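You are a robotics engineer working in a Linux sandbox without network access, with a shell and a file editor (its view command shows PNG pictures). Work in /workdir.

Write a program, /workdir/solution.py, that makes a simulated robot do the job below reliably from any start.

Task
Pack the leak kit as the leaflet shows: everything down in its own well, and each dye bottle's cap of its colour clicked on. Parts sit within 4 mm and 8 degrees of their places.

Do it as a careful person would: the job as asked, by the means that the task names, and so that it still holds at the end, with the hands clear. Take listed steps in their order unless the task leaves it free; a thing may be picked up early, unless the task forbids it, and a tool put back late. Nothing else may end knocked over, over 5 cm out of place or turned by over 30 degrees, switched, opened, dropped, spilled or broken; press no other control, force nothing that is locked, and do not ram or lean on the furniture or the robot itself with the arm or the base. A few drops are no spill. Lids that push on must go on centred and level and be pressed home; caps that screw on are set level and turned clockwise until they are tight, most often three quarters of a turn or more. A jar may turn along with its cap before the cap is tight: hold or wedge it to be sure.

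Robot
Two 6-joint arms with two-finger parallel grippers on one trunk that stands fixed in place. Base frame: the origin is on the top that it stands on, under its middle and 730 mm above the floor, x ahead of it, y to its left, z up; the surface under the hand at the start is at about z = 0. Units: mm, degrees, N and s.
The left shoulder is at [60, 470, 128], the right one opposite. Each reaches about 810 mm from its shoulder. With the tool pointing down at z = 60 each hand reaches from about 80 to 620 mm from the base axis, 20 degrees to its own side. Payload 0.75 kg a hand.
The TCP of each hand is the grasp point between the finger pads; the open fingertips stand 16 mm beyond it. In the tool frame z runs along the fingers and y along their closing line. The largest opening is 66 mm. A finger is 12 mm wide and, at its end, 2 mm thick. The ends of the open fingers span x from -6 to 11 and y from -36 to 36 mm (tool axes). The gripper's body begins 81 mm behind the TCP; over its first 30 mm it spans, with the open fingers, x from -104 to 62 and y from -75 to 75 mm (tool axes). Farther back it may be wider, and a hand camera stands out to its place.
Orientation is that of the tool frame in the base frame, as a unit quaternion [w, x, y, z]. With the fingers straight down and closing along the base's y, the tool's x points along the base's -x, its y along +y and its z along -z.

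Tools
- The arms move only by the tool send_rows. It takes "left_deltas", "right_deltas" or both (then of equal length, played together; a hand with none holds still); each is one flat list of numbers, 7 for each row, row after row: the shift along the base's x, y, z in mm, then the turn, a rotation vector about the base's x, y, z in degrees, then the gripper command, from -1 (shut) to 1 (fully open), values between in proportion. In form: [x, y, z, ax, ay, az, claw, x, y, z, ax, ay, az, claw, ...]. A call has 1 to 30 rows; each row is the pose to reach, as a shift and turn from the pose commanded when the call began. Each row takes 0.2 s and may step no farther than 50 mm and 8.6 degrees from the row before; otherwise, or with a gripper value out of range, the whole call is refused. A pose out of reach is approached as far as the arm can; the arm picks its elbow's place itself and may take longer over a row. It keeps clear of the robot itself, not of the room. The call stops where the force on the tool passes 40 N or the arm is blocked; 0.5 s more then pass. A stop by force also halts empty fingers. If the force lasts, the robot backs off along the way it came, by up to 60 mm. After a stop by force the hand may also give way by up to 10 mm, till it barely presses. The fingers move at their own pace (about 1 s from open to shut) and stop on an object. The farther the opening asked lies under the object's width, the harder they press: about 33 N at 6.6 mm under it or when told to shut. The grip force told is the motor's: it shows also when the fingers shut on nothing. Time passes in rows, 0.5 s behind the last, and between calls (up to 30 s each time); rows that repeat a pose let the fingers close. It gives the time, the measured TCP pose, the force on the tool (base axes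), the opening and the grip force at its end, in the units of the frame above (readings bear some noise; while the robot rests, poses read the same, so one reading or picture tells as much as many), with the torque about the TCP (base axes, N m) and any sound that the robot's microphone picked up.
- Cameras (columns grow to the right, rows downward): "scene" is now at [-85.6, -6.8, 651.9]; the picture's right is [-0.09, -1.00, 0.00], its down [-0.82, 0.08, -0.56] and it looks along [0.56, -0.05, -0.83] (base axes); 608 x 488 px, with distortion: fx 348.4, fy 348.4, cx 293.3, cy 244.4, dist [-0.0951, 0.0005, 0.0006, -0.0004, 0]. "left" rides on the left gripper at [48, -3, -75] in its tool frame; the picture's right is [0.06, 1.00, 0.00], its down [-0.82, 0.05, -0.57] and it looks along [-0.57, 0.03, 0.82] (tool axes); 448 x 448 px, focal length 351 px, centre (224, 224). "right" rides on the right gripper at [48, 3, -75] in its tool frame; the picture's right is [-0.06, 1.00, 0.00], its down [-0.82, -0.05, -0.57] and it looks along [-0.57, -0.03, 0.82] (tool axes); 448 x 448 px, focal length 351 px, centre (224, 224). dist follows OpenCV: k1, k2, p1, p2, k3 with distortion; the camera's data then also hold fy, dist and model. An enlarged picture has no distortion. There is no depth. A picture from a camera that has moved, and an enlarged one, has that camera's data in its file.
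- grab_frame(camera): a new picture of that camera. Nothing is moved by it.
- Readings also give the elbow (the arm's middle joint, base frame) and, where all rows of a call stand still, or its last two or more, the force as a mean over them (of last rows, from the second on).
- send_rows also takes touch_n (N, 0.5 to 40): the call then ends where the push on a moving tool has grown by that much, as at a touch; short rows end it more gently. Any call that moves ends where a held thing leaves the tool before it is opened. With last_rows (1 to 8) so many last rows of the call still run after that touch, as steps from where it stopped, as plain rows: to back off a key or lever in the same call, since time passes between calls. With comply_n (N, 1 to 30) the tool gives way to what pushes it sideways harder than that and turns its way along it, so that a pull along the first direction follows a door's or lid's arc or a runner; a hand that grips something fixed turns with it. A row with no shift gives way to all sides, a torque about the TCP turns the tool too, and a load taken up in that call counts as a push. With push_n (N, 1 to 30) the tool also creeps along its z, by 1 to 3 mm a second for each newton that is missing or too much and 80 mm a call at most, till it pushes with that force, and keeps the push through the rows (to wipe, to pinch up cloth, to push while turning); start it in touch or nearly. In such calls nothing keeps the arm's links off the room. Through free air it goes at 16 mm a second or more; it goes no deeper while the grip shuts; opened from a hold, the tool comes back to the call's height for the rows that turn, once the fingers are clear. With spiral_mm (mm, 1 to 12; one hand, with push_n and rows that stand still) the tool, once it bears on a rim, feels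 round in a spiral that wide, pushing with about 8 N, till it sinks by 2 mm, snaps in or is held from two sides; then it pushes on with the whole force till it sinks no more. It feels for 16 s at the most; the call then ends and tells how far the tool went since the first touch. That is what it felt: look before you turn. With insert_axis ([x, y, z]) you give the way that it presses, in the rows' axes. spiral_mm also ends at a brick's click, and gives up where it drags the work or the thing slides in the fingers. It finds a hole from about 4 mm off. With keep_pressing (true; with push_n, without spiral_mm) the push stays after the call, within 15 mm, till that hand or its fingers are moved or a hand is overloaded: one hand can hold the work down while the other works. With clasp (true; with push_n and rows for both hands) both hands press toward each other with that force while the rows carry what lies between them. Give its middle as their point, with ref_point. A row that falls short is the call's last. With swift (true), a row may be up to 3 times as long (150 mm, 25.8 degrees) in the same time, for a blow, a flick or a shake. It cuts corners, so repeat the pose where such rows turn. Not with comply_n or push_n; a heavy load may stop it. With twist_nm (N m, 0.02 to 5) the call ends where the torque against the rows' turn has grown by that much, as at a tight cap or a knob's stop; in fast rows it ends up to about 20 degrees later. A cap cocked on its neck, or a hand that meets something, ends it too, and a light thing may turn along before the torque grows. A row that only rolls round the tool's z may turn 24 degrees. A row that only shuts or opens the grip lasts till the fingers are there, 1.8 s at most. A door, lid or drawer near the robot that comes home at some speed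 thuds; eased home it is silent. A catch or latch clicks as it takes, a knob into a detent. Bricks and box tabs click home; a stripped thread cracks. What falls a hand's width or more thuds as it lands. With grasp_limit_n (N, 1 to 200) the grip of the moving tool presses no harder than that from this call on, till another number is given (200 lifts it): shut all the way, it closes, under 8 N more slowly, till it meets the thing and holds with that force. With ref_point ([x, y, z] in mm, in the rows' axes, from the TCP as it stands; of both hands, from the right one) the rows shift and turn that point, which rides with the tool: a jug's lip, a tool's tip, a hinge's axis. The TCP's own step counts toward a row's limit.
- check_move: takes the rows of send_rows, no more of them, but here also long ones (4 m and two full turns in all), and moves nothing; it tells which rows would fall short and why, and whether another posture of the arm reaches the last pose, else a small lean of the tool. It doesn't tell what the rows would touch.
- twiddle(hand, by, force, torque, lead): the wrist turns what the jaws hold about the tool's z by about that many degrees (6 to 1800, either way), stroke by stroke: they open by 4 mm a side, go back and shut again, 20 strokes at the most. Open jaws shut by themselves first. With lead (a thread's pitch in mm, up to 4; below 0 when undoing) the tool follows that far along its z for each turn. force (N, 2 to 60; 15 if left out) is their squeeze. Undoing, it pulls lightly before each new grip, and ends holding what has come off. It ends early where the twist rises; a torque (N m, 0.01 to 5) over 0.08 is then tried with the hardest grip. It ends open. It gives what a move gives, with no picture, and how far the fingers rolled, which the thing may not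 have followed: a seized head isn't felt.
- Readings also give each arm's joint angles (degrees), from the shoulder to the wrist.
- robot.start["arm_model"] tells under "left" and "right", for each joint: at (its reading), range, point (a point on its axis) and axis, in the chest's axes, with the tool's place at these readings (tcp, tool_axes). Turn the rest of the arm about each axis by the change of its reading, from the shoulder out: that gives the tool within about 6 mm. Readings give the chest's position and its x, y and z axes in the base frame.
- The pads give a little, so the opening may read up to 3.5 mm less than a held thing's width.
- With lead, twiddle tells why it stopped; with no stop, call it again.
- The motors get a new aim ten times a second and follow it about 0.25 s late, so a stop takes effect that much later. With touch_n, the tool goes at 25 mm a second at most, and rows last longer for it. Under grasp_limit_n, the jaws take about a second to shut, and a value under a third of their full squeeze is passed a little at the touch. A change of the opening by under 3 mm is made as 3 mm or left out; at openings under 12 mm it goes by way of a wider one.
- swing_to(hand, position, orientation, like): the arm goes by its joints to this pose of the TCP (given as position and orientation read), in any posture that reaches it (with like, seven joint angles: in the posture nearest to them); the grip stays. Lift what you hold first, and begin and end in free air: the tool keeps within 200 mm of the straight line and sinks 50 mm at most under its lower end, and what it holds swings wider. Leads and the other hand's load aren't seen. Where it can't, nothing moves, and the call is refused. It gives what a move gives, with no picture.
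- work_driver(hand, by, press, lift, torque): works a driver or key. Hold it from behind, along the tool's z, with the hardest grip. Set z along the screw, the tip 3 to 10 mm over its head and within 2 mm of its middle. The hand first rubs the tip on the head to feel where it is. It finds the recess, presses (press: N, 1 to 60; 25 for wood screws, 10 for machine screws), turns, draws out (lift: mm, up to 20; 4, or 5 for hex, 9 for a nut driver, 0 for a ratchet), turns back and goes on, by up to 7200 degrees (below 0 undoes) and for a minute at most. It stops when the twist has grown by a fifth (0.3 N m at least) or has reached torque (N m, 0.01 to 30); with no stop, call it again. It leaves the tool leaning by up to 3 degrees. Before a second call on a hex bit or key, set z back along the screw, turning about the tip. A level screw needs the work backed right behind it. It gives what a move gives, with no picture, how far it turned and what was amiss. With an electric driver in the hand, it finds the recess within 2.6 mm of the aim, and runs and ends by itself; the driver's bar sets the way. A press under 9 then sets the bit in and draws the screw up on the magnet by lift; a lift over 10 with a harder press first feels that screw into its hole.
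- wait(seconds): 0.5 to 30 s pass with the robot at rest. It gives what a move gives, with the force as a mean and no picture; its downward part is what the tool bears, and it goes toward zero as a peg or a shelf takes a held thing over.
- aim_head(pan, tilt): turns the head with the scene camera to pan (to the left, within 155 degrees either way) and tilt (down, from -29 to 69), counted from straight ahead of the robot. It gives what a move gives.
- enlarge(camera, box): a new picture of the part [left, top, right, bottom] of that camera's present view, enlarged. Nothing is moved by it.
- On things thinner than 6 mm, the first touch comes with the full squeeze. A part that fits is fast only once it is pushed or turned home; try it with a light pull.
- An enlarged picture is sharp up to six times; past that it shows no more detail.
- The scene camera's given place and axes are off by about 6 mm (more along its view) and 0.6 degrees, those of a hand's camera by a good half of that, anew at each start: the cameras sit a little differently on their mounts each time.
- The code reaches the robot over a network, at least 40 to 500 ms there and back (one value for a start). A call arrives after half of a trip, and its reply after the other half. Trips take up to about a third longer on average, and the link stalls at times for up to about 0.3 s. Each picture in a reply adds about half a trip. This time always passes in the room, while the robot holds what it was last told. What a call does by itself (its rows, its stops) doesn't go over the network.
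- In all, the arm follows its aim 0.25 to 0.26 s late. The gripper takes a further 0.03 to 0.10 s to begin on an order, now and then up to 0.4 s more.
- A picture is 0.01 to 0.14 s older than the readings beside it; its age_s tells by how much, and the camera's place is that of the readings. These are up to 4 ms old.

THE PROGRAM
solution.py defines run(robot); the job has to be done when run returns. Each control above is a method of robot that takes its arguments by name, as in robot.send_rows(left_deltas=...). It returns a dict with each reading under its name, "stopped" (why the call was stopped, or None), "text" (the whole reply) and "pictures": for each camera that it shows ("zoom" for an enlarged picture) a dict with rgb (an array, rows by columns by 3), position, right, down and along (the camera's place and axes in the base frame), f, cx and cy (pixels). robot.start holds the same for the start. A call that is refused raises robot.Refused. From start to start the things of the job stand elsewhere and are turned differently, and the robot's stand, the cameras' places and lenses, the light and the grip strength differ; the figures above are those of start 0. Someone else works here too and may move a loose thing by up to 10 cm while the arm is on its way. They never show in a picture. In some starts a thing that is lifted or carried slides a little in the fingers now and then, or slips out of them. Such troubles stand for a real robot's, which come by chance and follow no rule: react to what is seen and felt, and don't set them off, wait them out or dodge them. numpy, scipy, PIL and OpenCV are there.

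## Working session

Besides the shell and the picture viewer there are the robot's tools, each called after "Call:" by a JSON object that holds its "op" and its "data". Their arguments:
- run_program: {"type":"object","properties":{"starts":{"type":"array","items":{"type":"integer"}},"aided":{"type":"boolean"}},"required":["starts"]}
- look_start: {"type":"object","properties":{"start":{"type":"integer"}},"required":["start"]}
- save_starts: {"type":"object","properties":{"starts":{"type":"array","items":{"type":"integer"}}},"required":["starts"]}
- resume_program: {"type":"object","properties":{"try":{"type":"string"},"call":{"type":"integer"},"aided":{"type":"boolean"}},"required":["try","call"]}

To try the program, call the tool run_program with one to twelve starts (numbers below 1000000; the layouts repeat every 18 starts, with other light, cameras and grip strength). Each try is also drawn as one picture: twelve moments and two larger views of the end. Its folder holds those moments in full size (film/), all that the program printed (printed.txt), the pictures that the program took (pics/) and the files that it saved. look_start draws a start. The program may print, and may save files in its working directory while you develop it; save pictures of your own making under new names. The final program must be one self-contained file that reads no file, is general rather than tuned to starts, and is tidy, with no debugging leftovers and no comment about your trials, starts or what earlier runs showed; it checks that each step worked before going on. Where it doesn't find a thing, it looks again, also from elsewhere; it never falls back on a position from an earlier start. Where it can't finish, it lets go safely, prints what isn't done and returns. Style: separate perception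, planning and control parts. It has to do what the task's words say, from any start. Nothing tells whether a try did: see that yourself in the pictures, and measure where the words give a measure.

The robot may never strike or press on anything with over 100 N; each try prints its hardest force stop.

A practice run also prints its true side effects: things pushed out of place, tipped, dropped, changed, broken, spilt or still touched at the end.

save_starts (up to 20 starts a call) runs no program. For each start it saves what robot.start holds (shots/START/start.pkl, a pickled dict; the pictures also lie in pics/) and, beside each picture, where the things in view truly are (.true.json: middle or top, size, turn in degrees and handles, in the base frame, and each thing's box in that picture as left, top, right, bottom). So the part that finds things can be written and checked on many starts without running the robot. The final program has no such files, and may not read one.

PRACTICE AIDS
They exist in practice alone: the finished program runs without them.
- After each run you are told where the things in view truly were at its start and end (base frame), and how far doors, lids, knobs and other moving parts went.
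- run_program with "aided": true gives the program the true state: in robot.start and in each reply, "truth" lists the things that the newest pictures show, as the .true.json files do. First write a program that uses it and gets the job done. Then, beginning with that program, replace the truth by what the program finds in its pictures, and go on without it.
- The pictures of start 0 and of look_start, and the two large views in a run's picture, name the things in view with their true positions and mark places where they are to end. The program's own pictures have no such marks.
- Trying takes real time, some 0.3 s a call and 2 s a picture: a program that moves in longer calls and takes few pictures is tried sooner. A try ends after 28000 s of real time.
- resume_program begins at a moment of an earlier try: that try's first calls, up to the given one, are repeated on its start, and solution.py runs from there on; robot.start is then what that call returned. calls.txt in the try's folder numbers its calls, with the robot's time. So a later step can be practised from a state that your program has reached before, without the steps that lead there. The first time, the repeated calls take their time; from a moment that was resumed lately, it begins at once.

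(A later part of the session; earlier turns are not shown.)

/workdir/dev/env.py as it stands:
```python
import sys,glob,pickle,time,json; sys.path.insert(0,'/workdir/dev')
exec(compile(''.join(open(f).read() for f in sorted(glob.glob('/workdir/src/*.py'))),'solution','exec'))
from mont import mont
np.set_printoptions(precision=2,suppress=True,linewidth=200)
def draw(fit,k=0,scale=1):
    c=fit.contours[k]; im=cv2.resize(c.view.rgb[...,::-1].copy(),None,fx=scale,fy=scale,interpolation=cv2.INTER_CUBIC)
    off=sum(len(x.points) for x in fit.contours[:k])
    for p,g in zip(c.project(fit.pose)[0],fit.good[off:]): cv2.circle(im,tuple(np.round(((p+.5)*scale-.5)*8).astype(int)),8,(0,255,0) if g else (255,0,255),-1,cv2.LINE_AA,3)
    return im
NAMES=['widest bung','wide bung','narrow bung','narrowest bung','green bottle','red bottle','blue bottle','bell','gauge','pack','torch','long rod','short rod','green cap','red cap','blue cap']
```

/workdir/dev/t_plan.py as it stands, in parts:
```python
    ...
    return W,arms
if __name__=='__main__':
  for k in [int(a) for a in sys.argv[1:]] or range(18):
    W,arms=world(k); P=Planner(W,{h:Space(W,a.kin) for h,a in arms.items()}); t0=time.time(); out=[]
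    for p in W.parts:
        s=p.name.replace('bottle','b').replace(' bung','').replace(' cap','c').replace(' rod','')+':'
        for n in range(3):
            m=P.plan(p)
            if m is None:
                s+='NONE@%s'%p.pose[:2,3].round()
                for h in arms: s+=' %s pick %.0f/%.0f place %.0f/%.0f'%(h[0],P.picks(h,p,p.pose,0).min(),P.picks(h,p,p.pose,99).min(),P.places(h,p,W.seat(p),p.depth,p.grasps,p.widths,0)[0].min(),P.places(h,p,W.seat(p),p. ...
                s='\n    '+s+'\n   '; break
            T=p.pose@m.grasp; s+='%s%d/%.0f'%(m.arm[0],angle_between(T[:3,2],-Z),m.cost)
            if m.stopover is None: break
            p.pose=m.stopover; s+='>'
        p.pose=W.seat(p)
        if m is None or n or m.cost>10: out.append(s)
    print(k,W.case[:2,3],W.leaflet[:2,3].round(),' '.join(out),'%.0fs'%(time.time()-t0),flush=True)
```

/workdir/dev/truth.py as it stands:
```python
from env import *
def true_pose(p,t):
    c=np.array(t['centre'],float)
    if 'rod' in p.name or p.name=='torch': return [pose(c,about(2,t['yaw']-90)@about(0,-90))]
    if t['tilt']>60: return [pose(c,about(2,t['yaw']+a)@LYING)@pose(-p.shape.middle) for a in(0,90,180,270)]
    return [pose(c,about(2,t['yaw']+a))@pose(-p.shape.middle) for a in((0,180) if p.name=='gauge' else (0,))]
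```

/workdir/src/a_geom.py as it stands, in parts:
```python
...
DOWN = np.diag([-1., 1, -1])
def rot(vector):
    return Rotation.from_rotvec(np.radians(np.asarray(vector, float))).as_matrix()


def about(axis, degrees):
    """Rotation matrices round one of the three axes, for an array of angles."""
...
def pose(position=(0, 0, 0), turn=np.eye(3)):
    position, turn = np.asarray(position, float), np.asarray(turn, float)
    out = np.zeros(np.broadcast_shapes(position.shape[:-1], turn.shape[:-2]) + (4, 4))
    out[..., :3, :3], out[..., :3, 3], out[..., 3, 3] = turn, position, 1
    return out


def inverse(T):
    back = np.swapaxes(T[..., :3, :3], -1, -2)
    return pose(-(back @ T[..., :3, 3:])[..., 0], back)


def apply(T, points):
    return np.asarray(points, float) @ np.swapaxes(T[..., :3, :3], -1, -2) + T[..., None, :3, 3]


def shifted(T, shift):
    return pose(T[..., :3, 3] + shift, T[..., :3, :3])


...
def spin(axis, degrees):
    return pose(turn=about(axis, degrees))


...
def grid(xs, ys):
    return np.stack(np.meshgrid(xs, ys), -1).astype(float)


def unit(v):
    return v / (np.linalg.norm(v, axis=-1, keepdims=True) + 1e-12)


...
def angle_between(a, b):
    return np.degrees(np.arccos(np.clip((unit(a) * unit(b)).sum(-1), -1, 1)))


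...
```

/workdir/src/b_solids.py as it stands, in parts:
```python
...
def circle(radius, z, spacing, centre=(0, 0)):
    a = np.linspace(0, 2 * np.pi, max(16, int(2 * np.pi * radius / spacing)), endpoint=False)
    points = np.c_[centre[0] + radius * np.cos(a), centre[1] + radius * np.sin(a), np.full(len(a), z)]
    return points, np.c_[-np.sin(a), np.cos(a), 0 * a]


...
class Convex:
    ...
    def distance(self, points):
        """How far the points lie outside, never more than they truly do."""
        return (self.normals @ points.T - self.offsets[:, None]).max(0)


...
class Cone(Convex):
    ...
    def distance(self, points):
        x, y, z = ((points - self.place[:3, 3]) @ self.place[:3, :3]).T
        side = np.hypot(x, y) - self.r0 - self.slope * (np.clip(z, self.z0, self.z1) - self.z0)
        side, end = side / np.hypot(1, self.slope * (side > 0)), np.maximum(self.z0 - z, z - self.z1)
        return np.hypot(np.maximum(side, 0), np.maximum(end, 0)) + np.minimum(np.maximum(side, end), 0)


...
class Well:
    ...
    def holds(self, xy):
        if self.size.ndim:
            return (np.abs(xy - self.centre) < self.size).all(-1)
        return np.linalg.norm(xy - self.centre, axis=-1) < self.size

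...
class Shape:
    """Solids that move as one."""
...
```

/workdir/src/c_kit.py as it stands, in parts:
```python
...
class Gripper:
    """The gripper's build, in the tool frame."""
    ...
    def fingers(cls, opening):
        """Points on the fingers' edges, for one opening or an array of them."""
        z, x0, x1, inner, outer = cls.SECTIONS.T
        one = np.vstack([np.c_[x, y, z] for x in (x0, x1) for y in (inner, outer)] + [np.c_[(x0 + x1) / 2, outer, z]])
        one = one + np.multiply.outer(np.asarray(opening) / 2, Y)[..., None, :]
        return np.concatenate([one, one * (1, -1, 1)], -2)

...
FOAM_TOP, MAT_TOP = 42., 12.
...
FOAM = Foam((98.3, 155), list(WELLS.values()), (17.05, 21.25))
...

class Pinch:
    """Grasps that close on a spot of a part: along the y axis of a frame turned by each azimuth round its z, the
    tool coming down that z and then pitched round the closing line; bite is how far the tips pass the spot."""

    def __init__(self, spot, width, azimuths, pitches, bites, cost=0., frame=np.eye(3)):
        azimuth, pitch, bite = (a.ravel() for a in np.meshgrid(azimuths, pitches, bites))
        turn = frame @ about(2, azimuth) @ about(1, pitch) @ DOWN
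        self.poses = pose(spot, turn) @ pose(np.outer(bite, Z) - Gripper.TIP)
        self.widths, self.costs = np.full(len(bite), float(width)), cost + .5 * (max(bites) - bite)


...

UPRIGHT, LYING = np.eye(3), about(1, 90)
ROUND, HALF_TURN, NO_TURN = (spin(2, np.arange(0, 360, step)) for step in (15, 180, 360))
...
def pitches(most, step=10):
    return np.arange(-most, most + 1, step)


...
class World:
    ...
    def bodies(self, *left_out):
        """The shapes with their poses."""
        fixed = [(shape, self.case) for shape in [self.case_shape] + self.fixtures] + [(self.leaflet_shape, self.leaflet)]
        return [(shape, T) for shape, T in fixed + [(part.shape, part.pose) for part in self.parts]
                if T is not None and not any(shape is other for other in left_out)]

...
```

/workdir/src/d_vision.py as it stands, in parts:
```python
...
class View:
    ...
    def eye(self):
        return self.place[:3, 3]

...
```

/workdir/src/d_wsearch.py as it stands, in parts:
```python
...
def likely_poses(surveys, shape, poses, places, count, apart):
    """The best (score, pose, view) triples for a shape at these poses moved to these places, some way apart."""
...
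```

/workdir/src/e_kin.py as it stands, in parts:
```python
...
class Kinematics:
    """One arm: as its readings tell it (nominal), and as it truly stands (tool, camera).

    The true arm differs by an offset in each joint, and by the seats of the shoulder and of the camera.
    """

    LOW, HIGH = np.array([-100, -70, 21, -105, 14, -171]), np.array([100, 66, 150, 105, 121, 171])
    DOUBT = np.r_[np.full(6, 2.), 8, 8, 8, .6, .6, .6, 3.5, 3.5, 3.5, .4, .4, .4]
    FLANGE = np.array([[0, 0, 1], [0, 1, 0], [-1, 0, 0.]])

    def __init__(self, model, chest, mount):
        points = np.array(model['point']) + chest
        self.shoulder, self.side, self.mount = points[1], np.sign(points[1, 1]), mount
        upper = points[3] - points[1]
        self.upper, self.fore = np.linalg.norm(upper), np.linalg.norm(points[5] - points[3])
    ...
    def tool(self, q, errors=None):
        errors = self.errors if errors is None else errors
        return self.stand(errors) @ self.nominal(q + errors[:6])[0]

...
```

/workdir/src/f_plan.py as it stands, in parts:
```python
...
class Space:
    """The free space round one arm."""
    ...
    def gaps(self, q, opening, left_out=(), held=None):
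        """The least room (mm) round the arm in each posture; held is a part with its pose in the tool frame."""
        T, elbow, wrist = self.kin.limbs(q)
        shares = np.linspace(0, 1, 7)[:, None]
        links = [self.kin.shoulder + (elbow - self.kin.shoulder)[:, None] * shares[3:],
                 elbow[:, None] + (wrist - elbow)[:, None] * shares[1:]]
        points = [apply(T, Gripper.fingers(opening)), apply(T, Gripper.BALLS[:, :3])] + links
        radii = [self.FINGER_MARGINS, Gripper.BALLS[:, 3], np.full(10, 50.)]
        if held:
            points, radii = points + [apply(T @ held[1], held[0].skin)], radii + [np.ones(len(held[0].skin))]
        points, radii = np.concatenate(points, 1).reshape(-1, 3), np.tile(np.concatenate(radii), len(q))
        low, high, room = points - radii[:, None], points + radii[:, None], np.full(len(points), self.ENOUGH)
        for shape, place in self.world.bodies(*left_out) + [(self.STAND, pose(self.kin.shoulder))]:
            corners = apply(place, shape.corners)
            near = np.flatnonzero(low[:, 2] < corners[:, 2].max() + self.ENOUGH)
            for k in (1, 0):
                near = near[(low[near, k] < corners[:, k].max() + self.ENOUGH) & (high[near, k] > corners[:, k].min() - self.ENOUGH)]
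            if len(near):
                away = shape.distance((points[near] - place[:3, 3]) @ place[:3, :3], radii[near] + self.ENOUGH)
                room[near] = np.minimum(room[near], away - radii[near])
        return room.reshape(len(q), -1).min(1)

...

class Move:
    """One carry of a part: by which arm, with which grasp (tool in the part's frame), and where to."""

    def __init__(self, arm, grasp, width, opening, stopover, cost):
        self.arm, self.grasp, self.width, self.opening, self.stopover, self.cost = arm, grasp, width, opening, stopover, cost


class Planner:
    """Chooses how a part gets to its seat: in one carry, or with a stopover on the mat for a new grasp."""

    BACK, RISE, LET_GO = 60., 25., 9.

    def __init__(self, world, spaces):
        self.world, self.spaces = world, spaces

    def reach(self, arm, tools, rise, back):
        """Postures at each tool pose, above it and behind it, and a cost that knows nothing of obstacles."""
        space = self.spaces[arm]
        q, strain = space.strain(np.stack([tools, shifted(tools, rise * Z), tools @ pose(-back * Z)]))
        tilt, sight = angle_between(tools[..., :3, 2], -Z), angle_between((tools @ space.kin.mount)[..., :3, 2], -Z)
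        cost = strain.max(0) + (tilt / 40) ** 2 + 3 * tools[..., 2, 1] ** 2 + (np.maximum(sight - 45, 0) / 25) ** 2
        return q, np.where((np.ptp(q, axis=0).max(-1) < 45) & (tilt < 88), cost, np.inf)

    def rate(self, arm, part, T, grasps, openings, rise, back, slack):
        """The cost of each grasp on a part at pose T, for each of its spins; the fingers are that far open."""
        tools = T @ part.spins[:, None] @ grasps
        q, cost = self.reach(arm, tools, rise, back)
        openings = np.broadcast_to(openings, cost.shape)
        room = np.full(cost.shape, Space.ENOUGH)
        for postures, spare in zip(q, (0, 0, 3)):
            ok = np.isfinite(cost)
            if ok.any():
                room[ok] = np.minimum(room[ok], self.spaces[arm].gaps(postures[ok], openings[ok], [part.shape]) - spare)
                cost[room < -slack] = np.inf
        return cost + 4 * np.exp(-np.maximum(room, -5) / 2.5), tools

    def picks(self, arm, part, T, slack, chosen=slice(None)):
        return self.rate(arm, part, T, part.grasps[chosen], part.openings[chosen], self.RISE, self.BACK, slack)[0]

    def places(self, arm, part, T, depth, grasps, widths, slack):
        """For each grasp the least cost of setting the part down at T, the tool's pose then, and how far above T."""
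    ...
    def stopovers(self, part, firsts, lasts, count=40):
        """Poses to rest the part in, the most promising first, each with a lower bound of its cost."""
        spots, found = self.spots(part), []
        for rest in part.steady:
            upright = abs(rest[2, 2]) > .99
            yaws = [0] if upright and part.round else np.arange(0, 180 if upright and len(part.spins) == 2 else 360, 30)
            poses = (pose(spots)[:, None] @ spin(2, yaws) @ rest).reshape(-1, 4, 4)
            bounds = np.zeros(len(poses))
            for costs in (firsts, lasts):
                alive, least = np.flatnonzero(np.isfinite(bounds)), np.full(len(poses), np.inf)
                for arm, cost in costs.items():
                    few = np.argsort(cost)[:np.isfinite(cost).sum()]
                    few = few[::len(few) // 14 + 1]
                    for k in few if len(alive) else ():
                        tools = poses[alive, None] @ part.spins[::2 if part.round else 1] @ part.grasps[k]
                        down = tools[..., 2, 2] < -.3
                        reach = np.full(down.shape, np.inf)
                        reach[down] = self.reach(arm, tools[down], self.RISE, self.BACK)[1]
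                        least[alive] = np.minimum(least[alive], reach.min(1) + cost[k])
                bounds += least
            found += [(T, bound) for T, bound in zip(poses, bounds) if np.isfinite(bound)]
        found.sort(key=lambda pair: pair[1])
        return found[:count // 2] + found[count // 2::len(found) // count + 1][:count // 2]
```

```bash
cd /workdir; python3 -c "
import pickle
s=pickle.load(open('shots/0/start.pkl','rb')); print(s['arm_model']['left']['range'])"
python3 - <<'E'
s=open('src/f_plan.py').read()
a=s.index("        shares = np.linspace(0, 1, 7)"); b=s.index("        if held:")
s=s[:a]+'''        across, shares = unit(np.cross(Z, wrist - self.kin.shoulder))[:, None], np.linspace(0, 1, 9)[1:, None]
        upper = self.kin.shoulder + (elbow - self.kin.shoulder)[:, None] * shares[2:]
        fore = elbow[:, None] + (wrist - elbow)[:, None] * shares
        links = [link + side * across * half for side in (1, -1) for link, half in ((upper, 28), (fore, 30 - 22 * shares))]
        points = [apply(T, Gripper.fingers(opening)), apply(T, Gripper.BALLS[:, :3])] + links
        radii = [self.FINGER_MARGINS, Gripper.BALLS[:, 3], np.full(28, 36.)]
'''+s[b:]
a=s.index("class Move:")
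s=s[:a]+'''class Move:
    """A carry: the arm, its grasp (the tool in the part's frame), the part's pose at the end, and the tool's then."""

    def __init__(self, cost, arm=None, index=None, target=None, tool=None, final=False):
        self.cost, self.arm, self.index, self.target, self.tool, self.final = cost, arm, index, target, tool, final


class Planner:
    """Chooses how a part gets to its seat: in one carry, or with a stopover for a new grasp."""

    BACK, STOPOVER = 60., 9.

    def __init__(self, world, spaces):
        self.world, self.spaces, self.slack = world, spaces, 0.

    def reach(self, arm, tools, rise, back):
        """Postures at each tool pose, above it and behind it, and a cost that knows nothing of obstacles."""
        space = self.spaces[arm]
        q, strain = space.strain(np.stack([tools, shifted(tools, rise * Z), tools @ pose(-back * Z)]))
        tilt, sight = angle_between(tools[..., :3, 2], -Z), angle_between((tools @ space.kin.mount)[..., :3, 2], -Z)
        cost = strain.max(0) + (tilt / 40) ** 2 + 3 * tools[..., 2, 1] ** 2 + (np.maximum(sight - 45, 0) / 25) ** 2
        return q, np.where((np.ptp(q, axis=0).max(-1) < 45) & (tilt < 88), cost, np.inf)

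    def rate(self, arm, part, tools, openings, rise, back):
        """The cost of these tool poses at a part, the fingers being that far open."""
        cost, down = np.full(tools.shape[:-2], np.inf), tools[..., 2, 2] < 0
        q, costs = self.reach(arm, tools[down], rise, back)
        openings, room = np.broadcast_to(openings, cost.shape)[down], np.full(len(costs), Space.ENOUGH)
        for postures, spare in zip(q, (0, 0, 3)):
            ok = np.flatnonzero(np.isfinite(costs))
            for some in np.array_split(ok, len(ok) // 1500 + 1) if len(ok) else ():
                room[some] = np.minimum(room[some], self.spaces[arm].gaps(postures[some], openings[some], [part.shape]) - spare)
            costs[room < -self.slack] = np.inf
        cost[down] = costs + 4 * np.exp(-np.maximum(room, -5) / 2.5)
        return cost

    def picks(self, arm, part, T, grasps):
        """For each grasp the least cost of taking the part from the pose T, and the tool's pose then."""
        tools = T @ part.spins[:, None] @ grasps.poses
        cost = self.rate(arm, part, tools, grasps.openings, 10, self.BACK)
        return cost.min(0), tools[cost.argmin(0), np.arange(len(grasps.poses))]

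    def places(self, arm, part, T, grasps, final):
        """For each grasp the least cost of setting the part down at the pose T, and the tool's pose when it lets go."""
        costs, poses = np.full(len(grasps.poses), np.inf), np.zeros(grasps.poses.shape)
        for lift in np.unique(np.linspace(0, part.drop, 4)) if final else [0]:
            todo = np.flatnonzero(costs > .3 * lift + 1.5)
            tools = shifted(T, lift * Z) @ part.spins[:, None] @ grasps.poses[todo]
            cost = self.rate(arm, part, tools, grasps.releases[todo], final * part.depth - lift + 10, 35) + .3 * lift
            better = cost.min(0) < costs[todo]
            costs[todo[better]], poses[todo[better]] = cost.min(0)[better], tools[cost.argmin(0), np.arange(len(todo))][better]
        return costs, poses

    def first_move(self, part):
        """The arm, the tool's pose and the grasp to take the part with, or None."""
        taken = {arm: self.picks(arm, part, part.pose, part.grasps) for arm in self.spaces}
        move = self.carry(part, part.grasps, {arm: taken[arm][0] + part.grasps.costs for arm in self.spaces})
        if np.isfinite(move.cost):
            return move.arm, taken[move.arm][1][move.index], part.grasps[move.index]
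        return None

    def awkward_move(self, part):
        """The same for a part that can't be taken well: any hold will do to bring it to a better place."""
        grasps = part.skewed_grasps()
        taken = {arm: self.picks(arm, part, part.pose, grasps) for arm in self.spaces}
        arm = min(taken, key=lambda arm: (taken[arm][0] + grasps.costs).min())
        k = (taken[arm][0] + grasps.costs).argmin()
        return (arm, taken[arm][1][k], grasps[k]) if np.isfinite(taken[arm][0][k]) else None

    def carry(self, part, grasps, costs, anywhere=False):
        """The cheapest way on for a part that is held by one of these grasps, at these costs for each arm."""
        seat, best = self.world.seat(part), Move(np.inf)

        def consider(target, final, onward):
            nonlocal best
            for arm, cost in costs.items():
                ok = np.flatnonzero(cost + onward < best.cost)
                if len(ok):
                    more, tools = self.places(arm, part, target, grasps[ok], final)
                    k = (cost[ok] + more).argmin()
                    move = Move(cost[ok[k]] + more[k] + onward, arm, ok[k], target, tools[k], final)
                    best = move if move.cost < best.cost else best

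        consider(seat, True, 0)
        if best.cost > self.STOPOVER + 3 and any(np.isfinite(cost).any() for cost in costs.values()):
            lasts = {arm: self.places(arm, part, seat, part.grasps, True)[0] + part.grasps.costs for arm in self.spaces}
            for T, bound in self.stopovers(part, [(grasps, costs)] + [(part.grasps, lasts)] * (not anywhere)):
                if bound + self.STOPOVER < best.cost:
                    onward = [30.] * anywhere
                    for arm, cost in lasts.items():
                        ok = np.flatnonzero(np.isfinite(cost))
                        onward += list(cost[ok] + self.picks(arm, part, T, part.grasps[ok])[0]) if len(ok) else []
                    consider(T, False, self.STOPOVER + min(onward, default=np.inf))
        return best

    def resting_poses(self, part, rest, arms):
        """Poses on the mat or on the foam where the part rests safely, with room round it, in reach of these arms."""
        world = self.world
        local = np.vstack([grid(np.arange(-100, 170, 22), np.arange(-396, 397, 22)).reshape(-1, 2),
                           grid(np.arange(-84, 85, 7), np.arange(-140, 141, 7)).reshape(-1, 2)])
        spots = apply(world.case, np.insert(local, 2, 0, 1))
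        spots[:, 2] = world.level(spots[:, :2])
        body = apply(rest, part.skin)
        foot, body = (np.linalg.norm(points[:, :2], axis=1).max() for points in (body[body[:, 2] < 1.5], body))
        lying = abs(rest[2, 2]) < .99
        rim = local[:, None] + circle(foot + 5 if lying else foot - 1, 0, 4)[0][:, :2]
        hollow = np.any([well.holds(rim) for well in FOAM.wells], 0) | ((np.abs(rim) > FOAM.half - 2).any(-1) & (spots[:, 2:] > MAT_TOP))
        hollow |= lying & np.any([well.holds(local) for well in FOAM.wells], 0)[:, None]
        room = np.where(hollow.mean(1) > (0 if lying else .2), -1, 25.)
        ring = spots[:, None] + np.vstack([circle(r, 3, 12)[0] for r in (body, body / 2)])
        for shape, T in world.bodies(part.shape, *world.fixtures[:2]):
            gaps = shape.distance(apply(inverse(T), ring.reshape(-1, 3)), 25).reshape(len(spots), -1).min(1)
            room = np.minimum(room, np.where((shape is world.case_shape) & (spots[:, 2] > MAT_TOP), 12, gaps))
        far = [np.min([np.linalg.norm(spots[:, :2] - self.spaces[arm].kin.shoulder[:2], axis=1) for arm in side], 0) for side in arms]
        cost = np.maximum(np.abs(np.array(far) - 440) - 60, 0).max(0) / 25 - room / 8 + 10 * hollow.mean(1)
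        cost += np.linalg.norm(spots - world.seat(part)[:3, 3], axis=1) / 150 + np.where(room < 5, np.inf, 0)
        chosen = []
        while len(chosen) < 24 and np.isfinite(cost.min()):
            chosen.append(spots[cost.argmin()])
            cost[np.linalg.norm(spots - chosen[-1], axis=1) < 25] = np.inf
        return (pose(np.reshape(chosen, (-1, 3)))[:, None] @ spin(2, part.headings(rest, 30)) @ rest).reshape(-1, 4, 4)

    def stopovers(self, part, legs):
        """Poses to rest the part in, the most promising first, each with a lower bound of the cost of the legs."""
        legs = [(grasps, {arm: cost for arm, cost in costs.items() if np.isfinite(cost).any()}) for grasps, costs in legs]
        if not all(costs for _, costs in legs):
            return []
        poses = np.vstack([self.resting_poses(part, rest, [costs for _, costs in legs]) for rest in part.steady])
        bounds = np.zeros(len(poses))
        for grasps, costs in legs:
            alive, least = np.flatnonzero(np.isfinite(bounds)), np.full(len(poses), np.inf)
            for arm, cost in costs.items():
                few = np.argsort(cost)[:np.isfinite(cost).sum()]
                for k in few[::len(few) // 16 + 1]:
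                    tools = poses[alive, None] @ part.spins @ grasps.poses[k]
                    level = (tools[..., 2, 2] < -.2) & (np.abs(tools[..., 2, 1]) < .45)
                    reach = np.full(level.shape, np.inf)
                    reach[level] = self.reach(arm, tools[level], 10, self.BACK)[1]
                    least[alive] = np.minimum(least[alive], reach.min(1) + cost[k])
            bounds += least
        order = np.argsort(bounds)[:np.isfinite(bounds).sum()]
        return [(poses[k], bounds[k] + .5) for k in np.r_[order[:20], order[20::len(order) // 30 + 1]]]
'''
open('src/f_plan.py','w').write(s)

s=open('src/c_kit.py').read()
a=s.index("class Pinch:"); b=s.index("UPRIGHT, LYING = ")
s=s[:a]+'''class Grasps:
    """Ways to hold a part: the tool's poses in the part's frame, the widths between the fingers, and their costs."""

    def __init__(self, poses, widths, costs):
        self.poses, self.widths, self.costs = poses, widths, costs
        self.openings, self.releases = (np.minimum(widths + spare, Gripper.FULL_OPENING) for spare in (11, 8))

    def __getitem__(self, index):
        return Grasps(self.poses[index], self.widths[index], self.costs[index])


def pinch(spot, width, azimuths, pitches, bites, cost=0., frame=np.eye(3)):
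    """Grasps that close on a spot of a part: along the y axis of a frame turned by each azimuth round its z, the
    tool coming down that z and then pitched round the closing line; bite is how far the tips pass the spot."""
    azimuth, pitch, bite = (a.ravel() for a in np.meshgrid(azimuths, pitches, bites))
    poses = pose(spot, frame @ about(2, azimuth) @ about(1, pitch) @ DOWN) @ pose(np.outer(bite, Z) - Gripper.TIP)
    return poses, np.full(len(bite), float(width)), cost + .5 * (max(bites) - bite)


class Part:
    """A loose part, built round the z axis of its frame.

    rests: its poses on a level ground, the usual one first, and so many of them steady; spins: the turns that change
    nothing about it; seat: its pose when packed, in the frame of the case or (a cap) of its bottle; depth: how far it
    goes in there; drop: how far above its seat it may be let go; squeeze: the grip's force.
    """

    def __init__(self, name, solids, rests, spins, pinches, seat, depth, drop, squeeze, steady=1, bottle=None):
        self.name, self.shape, self.spins, self.pose = name, Shape(solids), spins, None
        self.seat, self.depth, self.drop, self.squeeze, self.bottle = seat, depth, drop, squeeze, bottle
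        rims = np.vstack([solid.creases[0] for solid in solids])
        self.skin = rims[np.unique(np.round(rims / 7), axis=0, return_index=True)[1]]
        self.middle = self.shape.middle * Z
        self.rests = [pose(turn=turn) @ pose(-self.middle) for turn in rests]
        self.rests = [shifted(rest, -apply(rest, rims)[:, 2].min() * Z) for rest in self.rests]
        self.steady = self.rests[:steady]
        self.grasps = self.fitting(Grasps(*(np.concatenate(column) for column in zip(*pinches))))

    def fitting(self, grasps):
        touching = apply(grasps.poses, Gripper.fingers(grasps.widths + 1))
        return grasps[self.shape.distance(touching.reshape(-1, 3), 1).reshape(len(touching), -1).min(1) > 0]

    def skewed_grasps(self):
        """The grasps, and the same turned a little about the fingertips."""
        skews = np.array([(x, 0, z) for x in pitches(20) for z in pitches(24, 12)], float)
        tip = pose(Gripper.TIP - 4 * Z)
        poses = self.grasps.poses[:, None] @ tip @ pose(turn=rot(skews)) @ inverse(tip)
        sizes = np.linalg.norm(skews, axis=1)
        widths = (self.grasps.widths[:, None] + 11 * np.sin(np.radians(sizes))) / np.cos(np.radians(sizes))
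        grasps = Grasps(poses.reshape(-1, 4, 4), widths.ravel(), (self.grasps.costs[:, None] + sizes / 5).ravel())
        return self.fitting(grasps[grasps.widths < Gripper.FULL_OPENING - 6])

    @property
    def round(self):
        return len(self.spins) > 2

    def headings(self, rest, step):
        """The turns about the vertical that make a difference to the part when it rests so."""
        upright = abs(rest[2, 2]) > .99
        return np.arange(0, 360 / len(self.spins) - 1 if upright else 360, step)

    def centre(self):
        return apply(self.pose, [self.middle])[0]


'''+s[b:]
s=s.replace("Pinch(","pinch(")
open('src/c_kit.py','w').write(s)
s=open('src/d_wsearch.py').read()
s=s.replace('''            upright = abs(rest[2, 2]) > .99
            yaws = [0] if upright and part.round else np.arange(0, 180 if upright and len(part.spins) == 2 else 360, 20)
            guesses += likely_poses(surveys, part.shape, spin(2, yaws) @ rest, places, 6, 15)''','''            guesses += likely_poses(surveys, part.shape, spin(2, part.headings(rest, 20)) @ rest, places, 6, 15)''')
open('src/d_wsearch.py','w').write(s)
s=open('dev/t_plan.py').read()
a=s.index("if __name__")
s=s[:a]+'''if __name__=='__main__':
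  for k in [int(a) for a in sys.argv[1:]] or range(18):
    W,arms=world(k); P=Planner(W,{h:Space(W,a.kin) for h,a in arms.items()}); t0=time.time(); out=[]
    for p in W.parts:
        s=p.name.replace('bottle','b').replace(' bung','').replace(' cap','c').replace(' rod','')+':'; worst=0
        for n in range(3):
            f=P.first_move(p); rough=f is None
            if rough: f=P.awkward_move(p); s+='~'
            if f is None: s+='NOPICK'; worst=99; break
            h,T,g=f; G=Grasps((inverse(p.pose)@T)[None],g.widths[None],np.zeros(1))
            c=P.picks(h,p,p.pose,G)[0][0]; s+='%s%d/%.0f'%(h[0],angle_between(T[:3,2],-Z),c)
            m=P.carry(p,G,{h:np.zeros(1)})
            if not np.isfinite(m.cost): m=P.carry(p,G,{h:np.zeros(1)},True); s+='?'
            if not np.isfinite(m.cost): s+='NOPLACE'; worst=99; break
            worst=max(worst,c,m.cost); s+='-%d'%angle_between(m.tool[:3,2],-Z)
            if m.final: s+='/%.0f'%m.cost; break
            p.pose=m.target; s+='%s>'%('F' if apply(m.target,p.skin)[:,2].min()>30 else 'M')+('u>' if 'cap' in p.name and m.target[2,2]>.9 else '')
        p.pose=W.seat(p)
        if worst>7: out.append(s)
    print(k,' '.join(out),'%.0fs'%(time.time()-t0),flush=True)
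'''
open('dev/t_plan.py','w').write(s)
E
cd dev; (timeout 550 python3 t_plan.py 0 1 2 3 4 5 6 7 8 > /tmp/a.txt 2>&1 &  timeout 550 python3 t_plan.py 9 10 11 12 13 14 15 16 17 >/tmp/b.txt 2>&1; wait); cat /tmp/a.txt /tmp/b.txt
```

```text
[[-175.0, 175.0], [-104.0, 70.0], [0.0, 0.0], [2.0, 178.0], [-175.0, 175.0], [-105.0, 126.0], [-175.0, 175.0]]
Traceback (most recent call last):
  File "/workdir/dev/t_plan.py", line 31, in <module>
    f=P.first_move(p); rough=f is None
  File "solution", line 1197, in first_move
  File "solution", line 1227, in carry
  File "solution", line 1268, in stopovers
  File "solution", line 1244, in resting_poses
  File "solution", line 1244, in <genexpr>
ValueError: zero-size array to reduction operation maximum which has no identity
Traceback (most recent call last):
  File "/workdir/dev/t_plan.py", line 36, in <module>
    m=P.carry(p,G,{h:np.zeros(1)})
  File "solution", line 1227, in carry
  File "solution", line 1268, in stopovers
  File "solution", line 1244, in resting_poses
  File "solution", line 1244, in <genexpr>
ValueError: zero-size array to reduction operation maximum which has no identity
```

```bash
cd /workdir; sed -i 's/body\[body\[:, 2\] < 1.5\]/body[body[:, 2] < body[:, 2].min() + 1.5]/' src/f_plan.py; sed -i 's/np.array(\[100, 66, 150, 105, 121, 171\])/np.array([100, 68.5, 150, 105, 122, 171])/' src/e_kin.py; cd dev; (timeout 550 python3 t_plan.py 0 1 2 3 4 5 6 7 8 > /tmp/a.txt 2>&1 &  timeout 550 python3 t_plan.py 9 10 11 12 13 14 15 16 17 >/tmp/b.txt 2>&1; wait); cat /tmp/a.txt /tmp/b.txt
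```

```text
0 widest:l20/0-20F>r0/0-0/0 green b:l10/0-10F>r10/0-10/0 bluec:~r30/2-61/9 redc:l0/1-0M>l30/2-60/8 6s
1 bluec:r0/1-0M>r30/3-60/3 redc:l10/1-10M>l40/4-50/4 7s
2 green b:l20/0-20F>r10/0-10/0 bluec:r0/1-0M>r30/3-60/3 redc:l0/1-0M>l50/3-40/3 greenc:r10/1-10M>r20/2-70/3 11s
3 gauge:r30/1-30F>l30/1-30/3 bell:r60/6-60/10 green b:l20/0-20F>r30/3-30/1 bluec:~NOPICK 5s
4 widest:l60/6-60/11 gauge:r20/0-20M>r20/0-20/3 short:l35/4-24/9 green b:l40/1-40F>r10/1-10/0 redc:~l45/4?NOPLACE greenc:r45/6-0M>r20/2-70/3 14s
5 long:~NOPICK green b:l20/0-20F>r10/1-10/0 bluec:r0/1-0M>r30/3-60/3 redc:l10/1-10M>l40/4-50/4 9s
6 green b:l10/0-10F>r30/1-30/1 bluec:r20/1-20M>r30/3-60/3 redc:l0/1-0M>l50/3-40/3 greenc:r0/1-0M>r20/2-70/3 11s
7 green b:l20/0-20F>r30/1-30/1 redc:l10/1-10M>l50/3-40/3 5s
8 green b:l20/0-20F>r20/1-20/0 bluec:r0/1-0M>r30/3-60/3 greenc:r0/1-0M>r20/2-70/3 7s
9 narrowest:r30/1-30F>l10/0-10/0 gauge:r30/2-30F>l30/1-30/3 bell:r20/0-20F>l40/1-40/1 long:l41/9?-30M>l20/4-20/4 blue b:~l0/1?NOPLACE green b:l30/1-30F>r30/1-30/1 redc:~NOPICK greenc:~r31/5-29M>r20/2-70/3 18s
10 green b:l10/0-10F>r20/1-20/0 redc:l30/3-60/8 3s
11 green b:l10/0-10F>r10/1-10/0 greenc:r10/1-80/12 3s
12 widest:l30/1-30F>r10/0-10/0 gauge:r10/0-10M>r30/1-30/3 green b:l20/0-20F>r30/1-30/1 bluec:~r39/3-39M>r30/3-60/3 7s
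13 widest:l20/0-20F>r30/1-30/1 long:~r41/6?NOPLACE short:l35/4-24/9 green b:l20/0-20F>r30/1-30/1 bluec:r10/1-10M>r30/3-60/3 redc:l10/1-10M>l30/3-60/5 greenc:r10/1-80/12 15s
14 green b:l10/0-10F>r20/0-20/0 redc:l10/1-10M>l40/4-50/4 greenc:r0/1-0M>r20/2-70/3 8s
15 redc:l30/2-0M>l30/3-60/3 4s
16 widest:l20/0-20F>r20/0-20/0 short:l35/4-24/9 green b:l30/1-30F>r30/1-30/1 redc:l0/2-15F>r30/5-60/3 greenc:~NOPICK 7s
17 gauge:r30/1-30F>l20/0-20/3 bell:r60/6-60/10 bluec:r10/1-10M>r30/3-60/3 redc:l30/7-60/8 greenc:r30/3-0M>r20/2-70/3 7s
```

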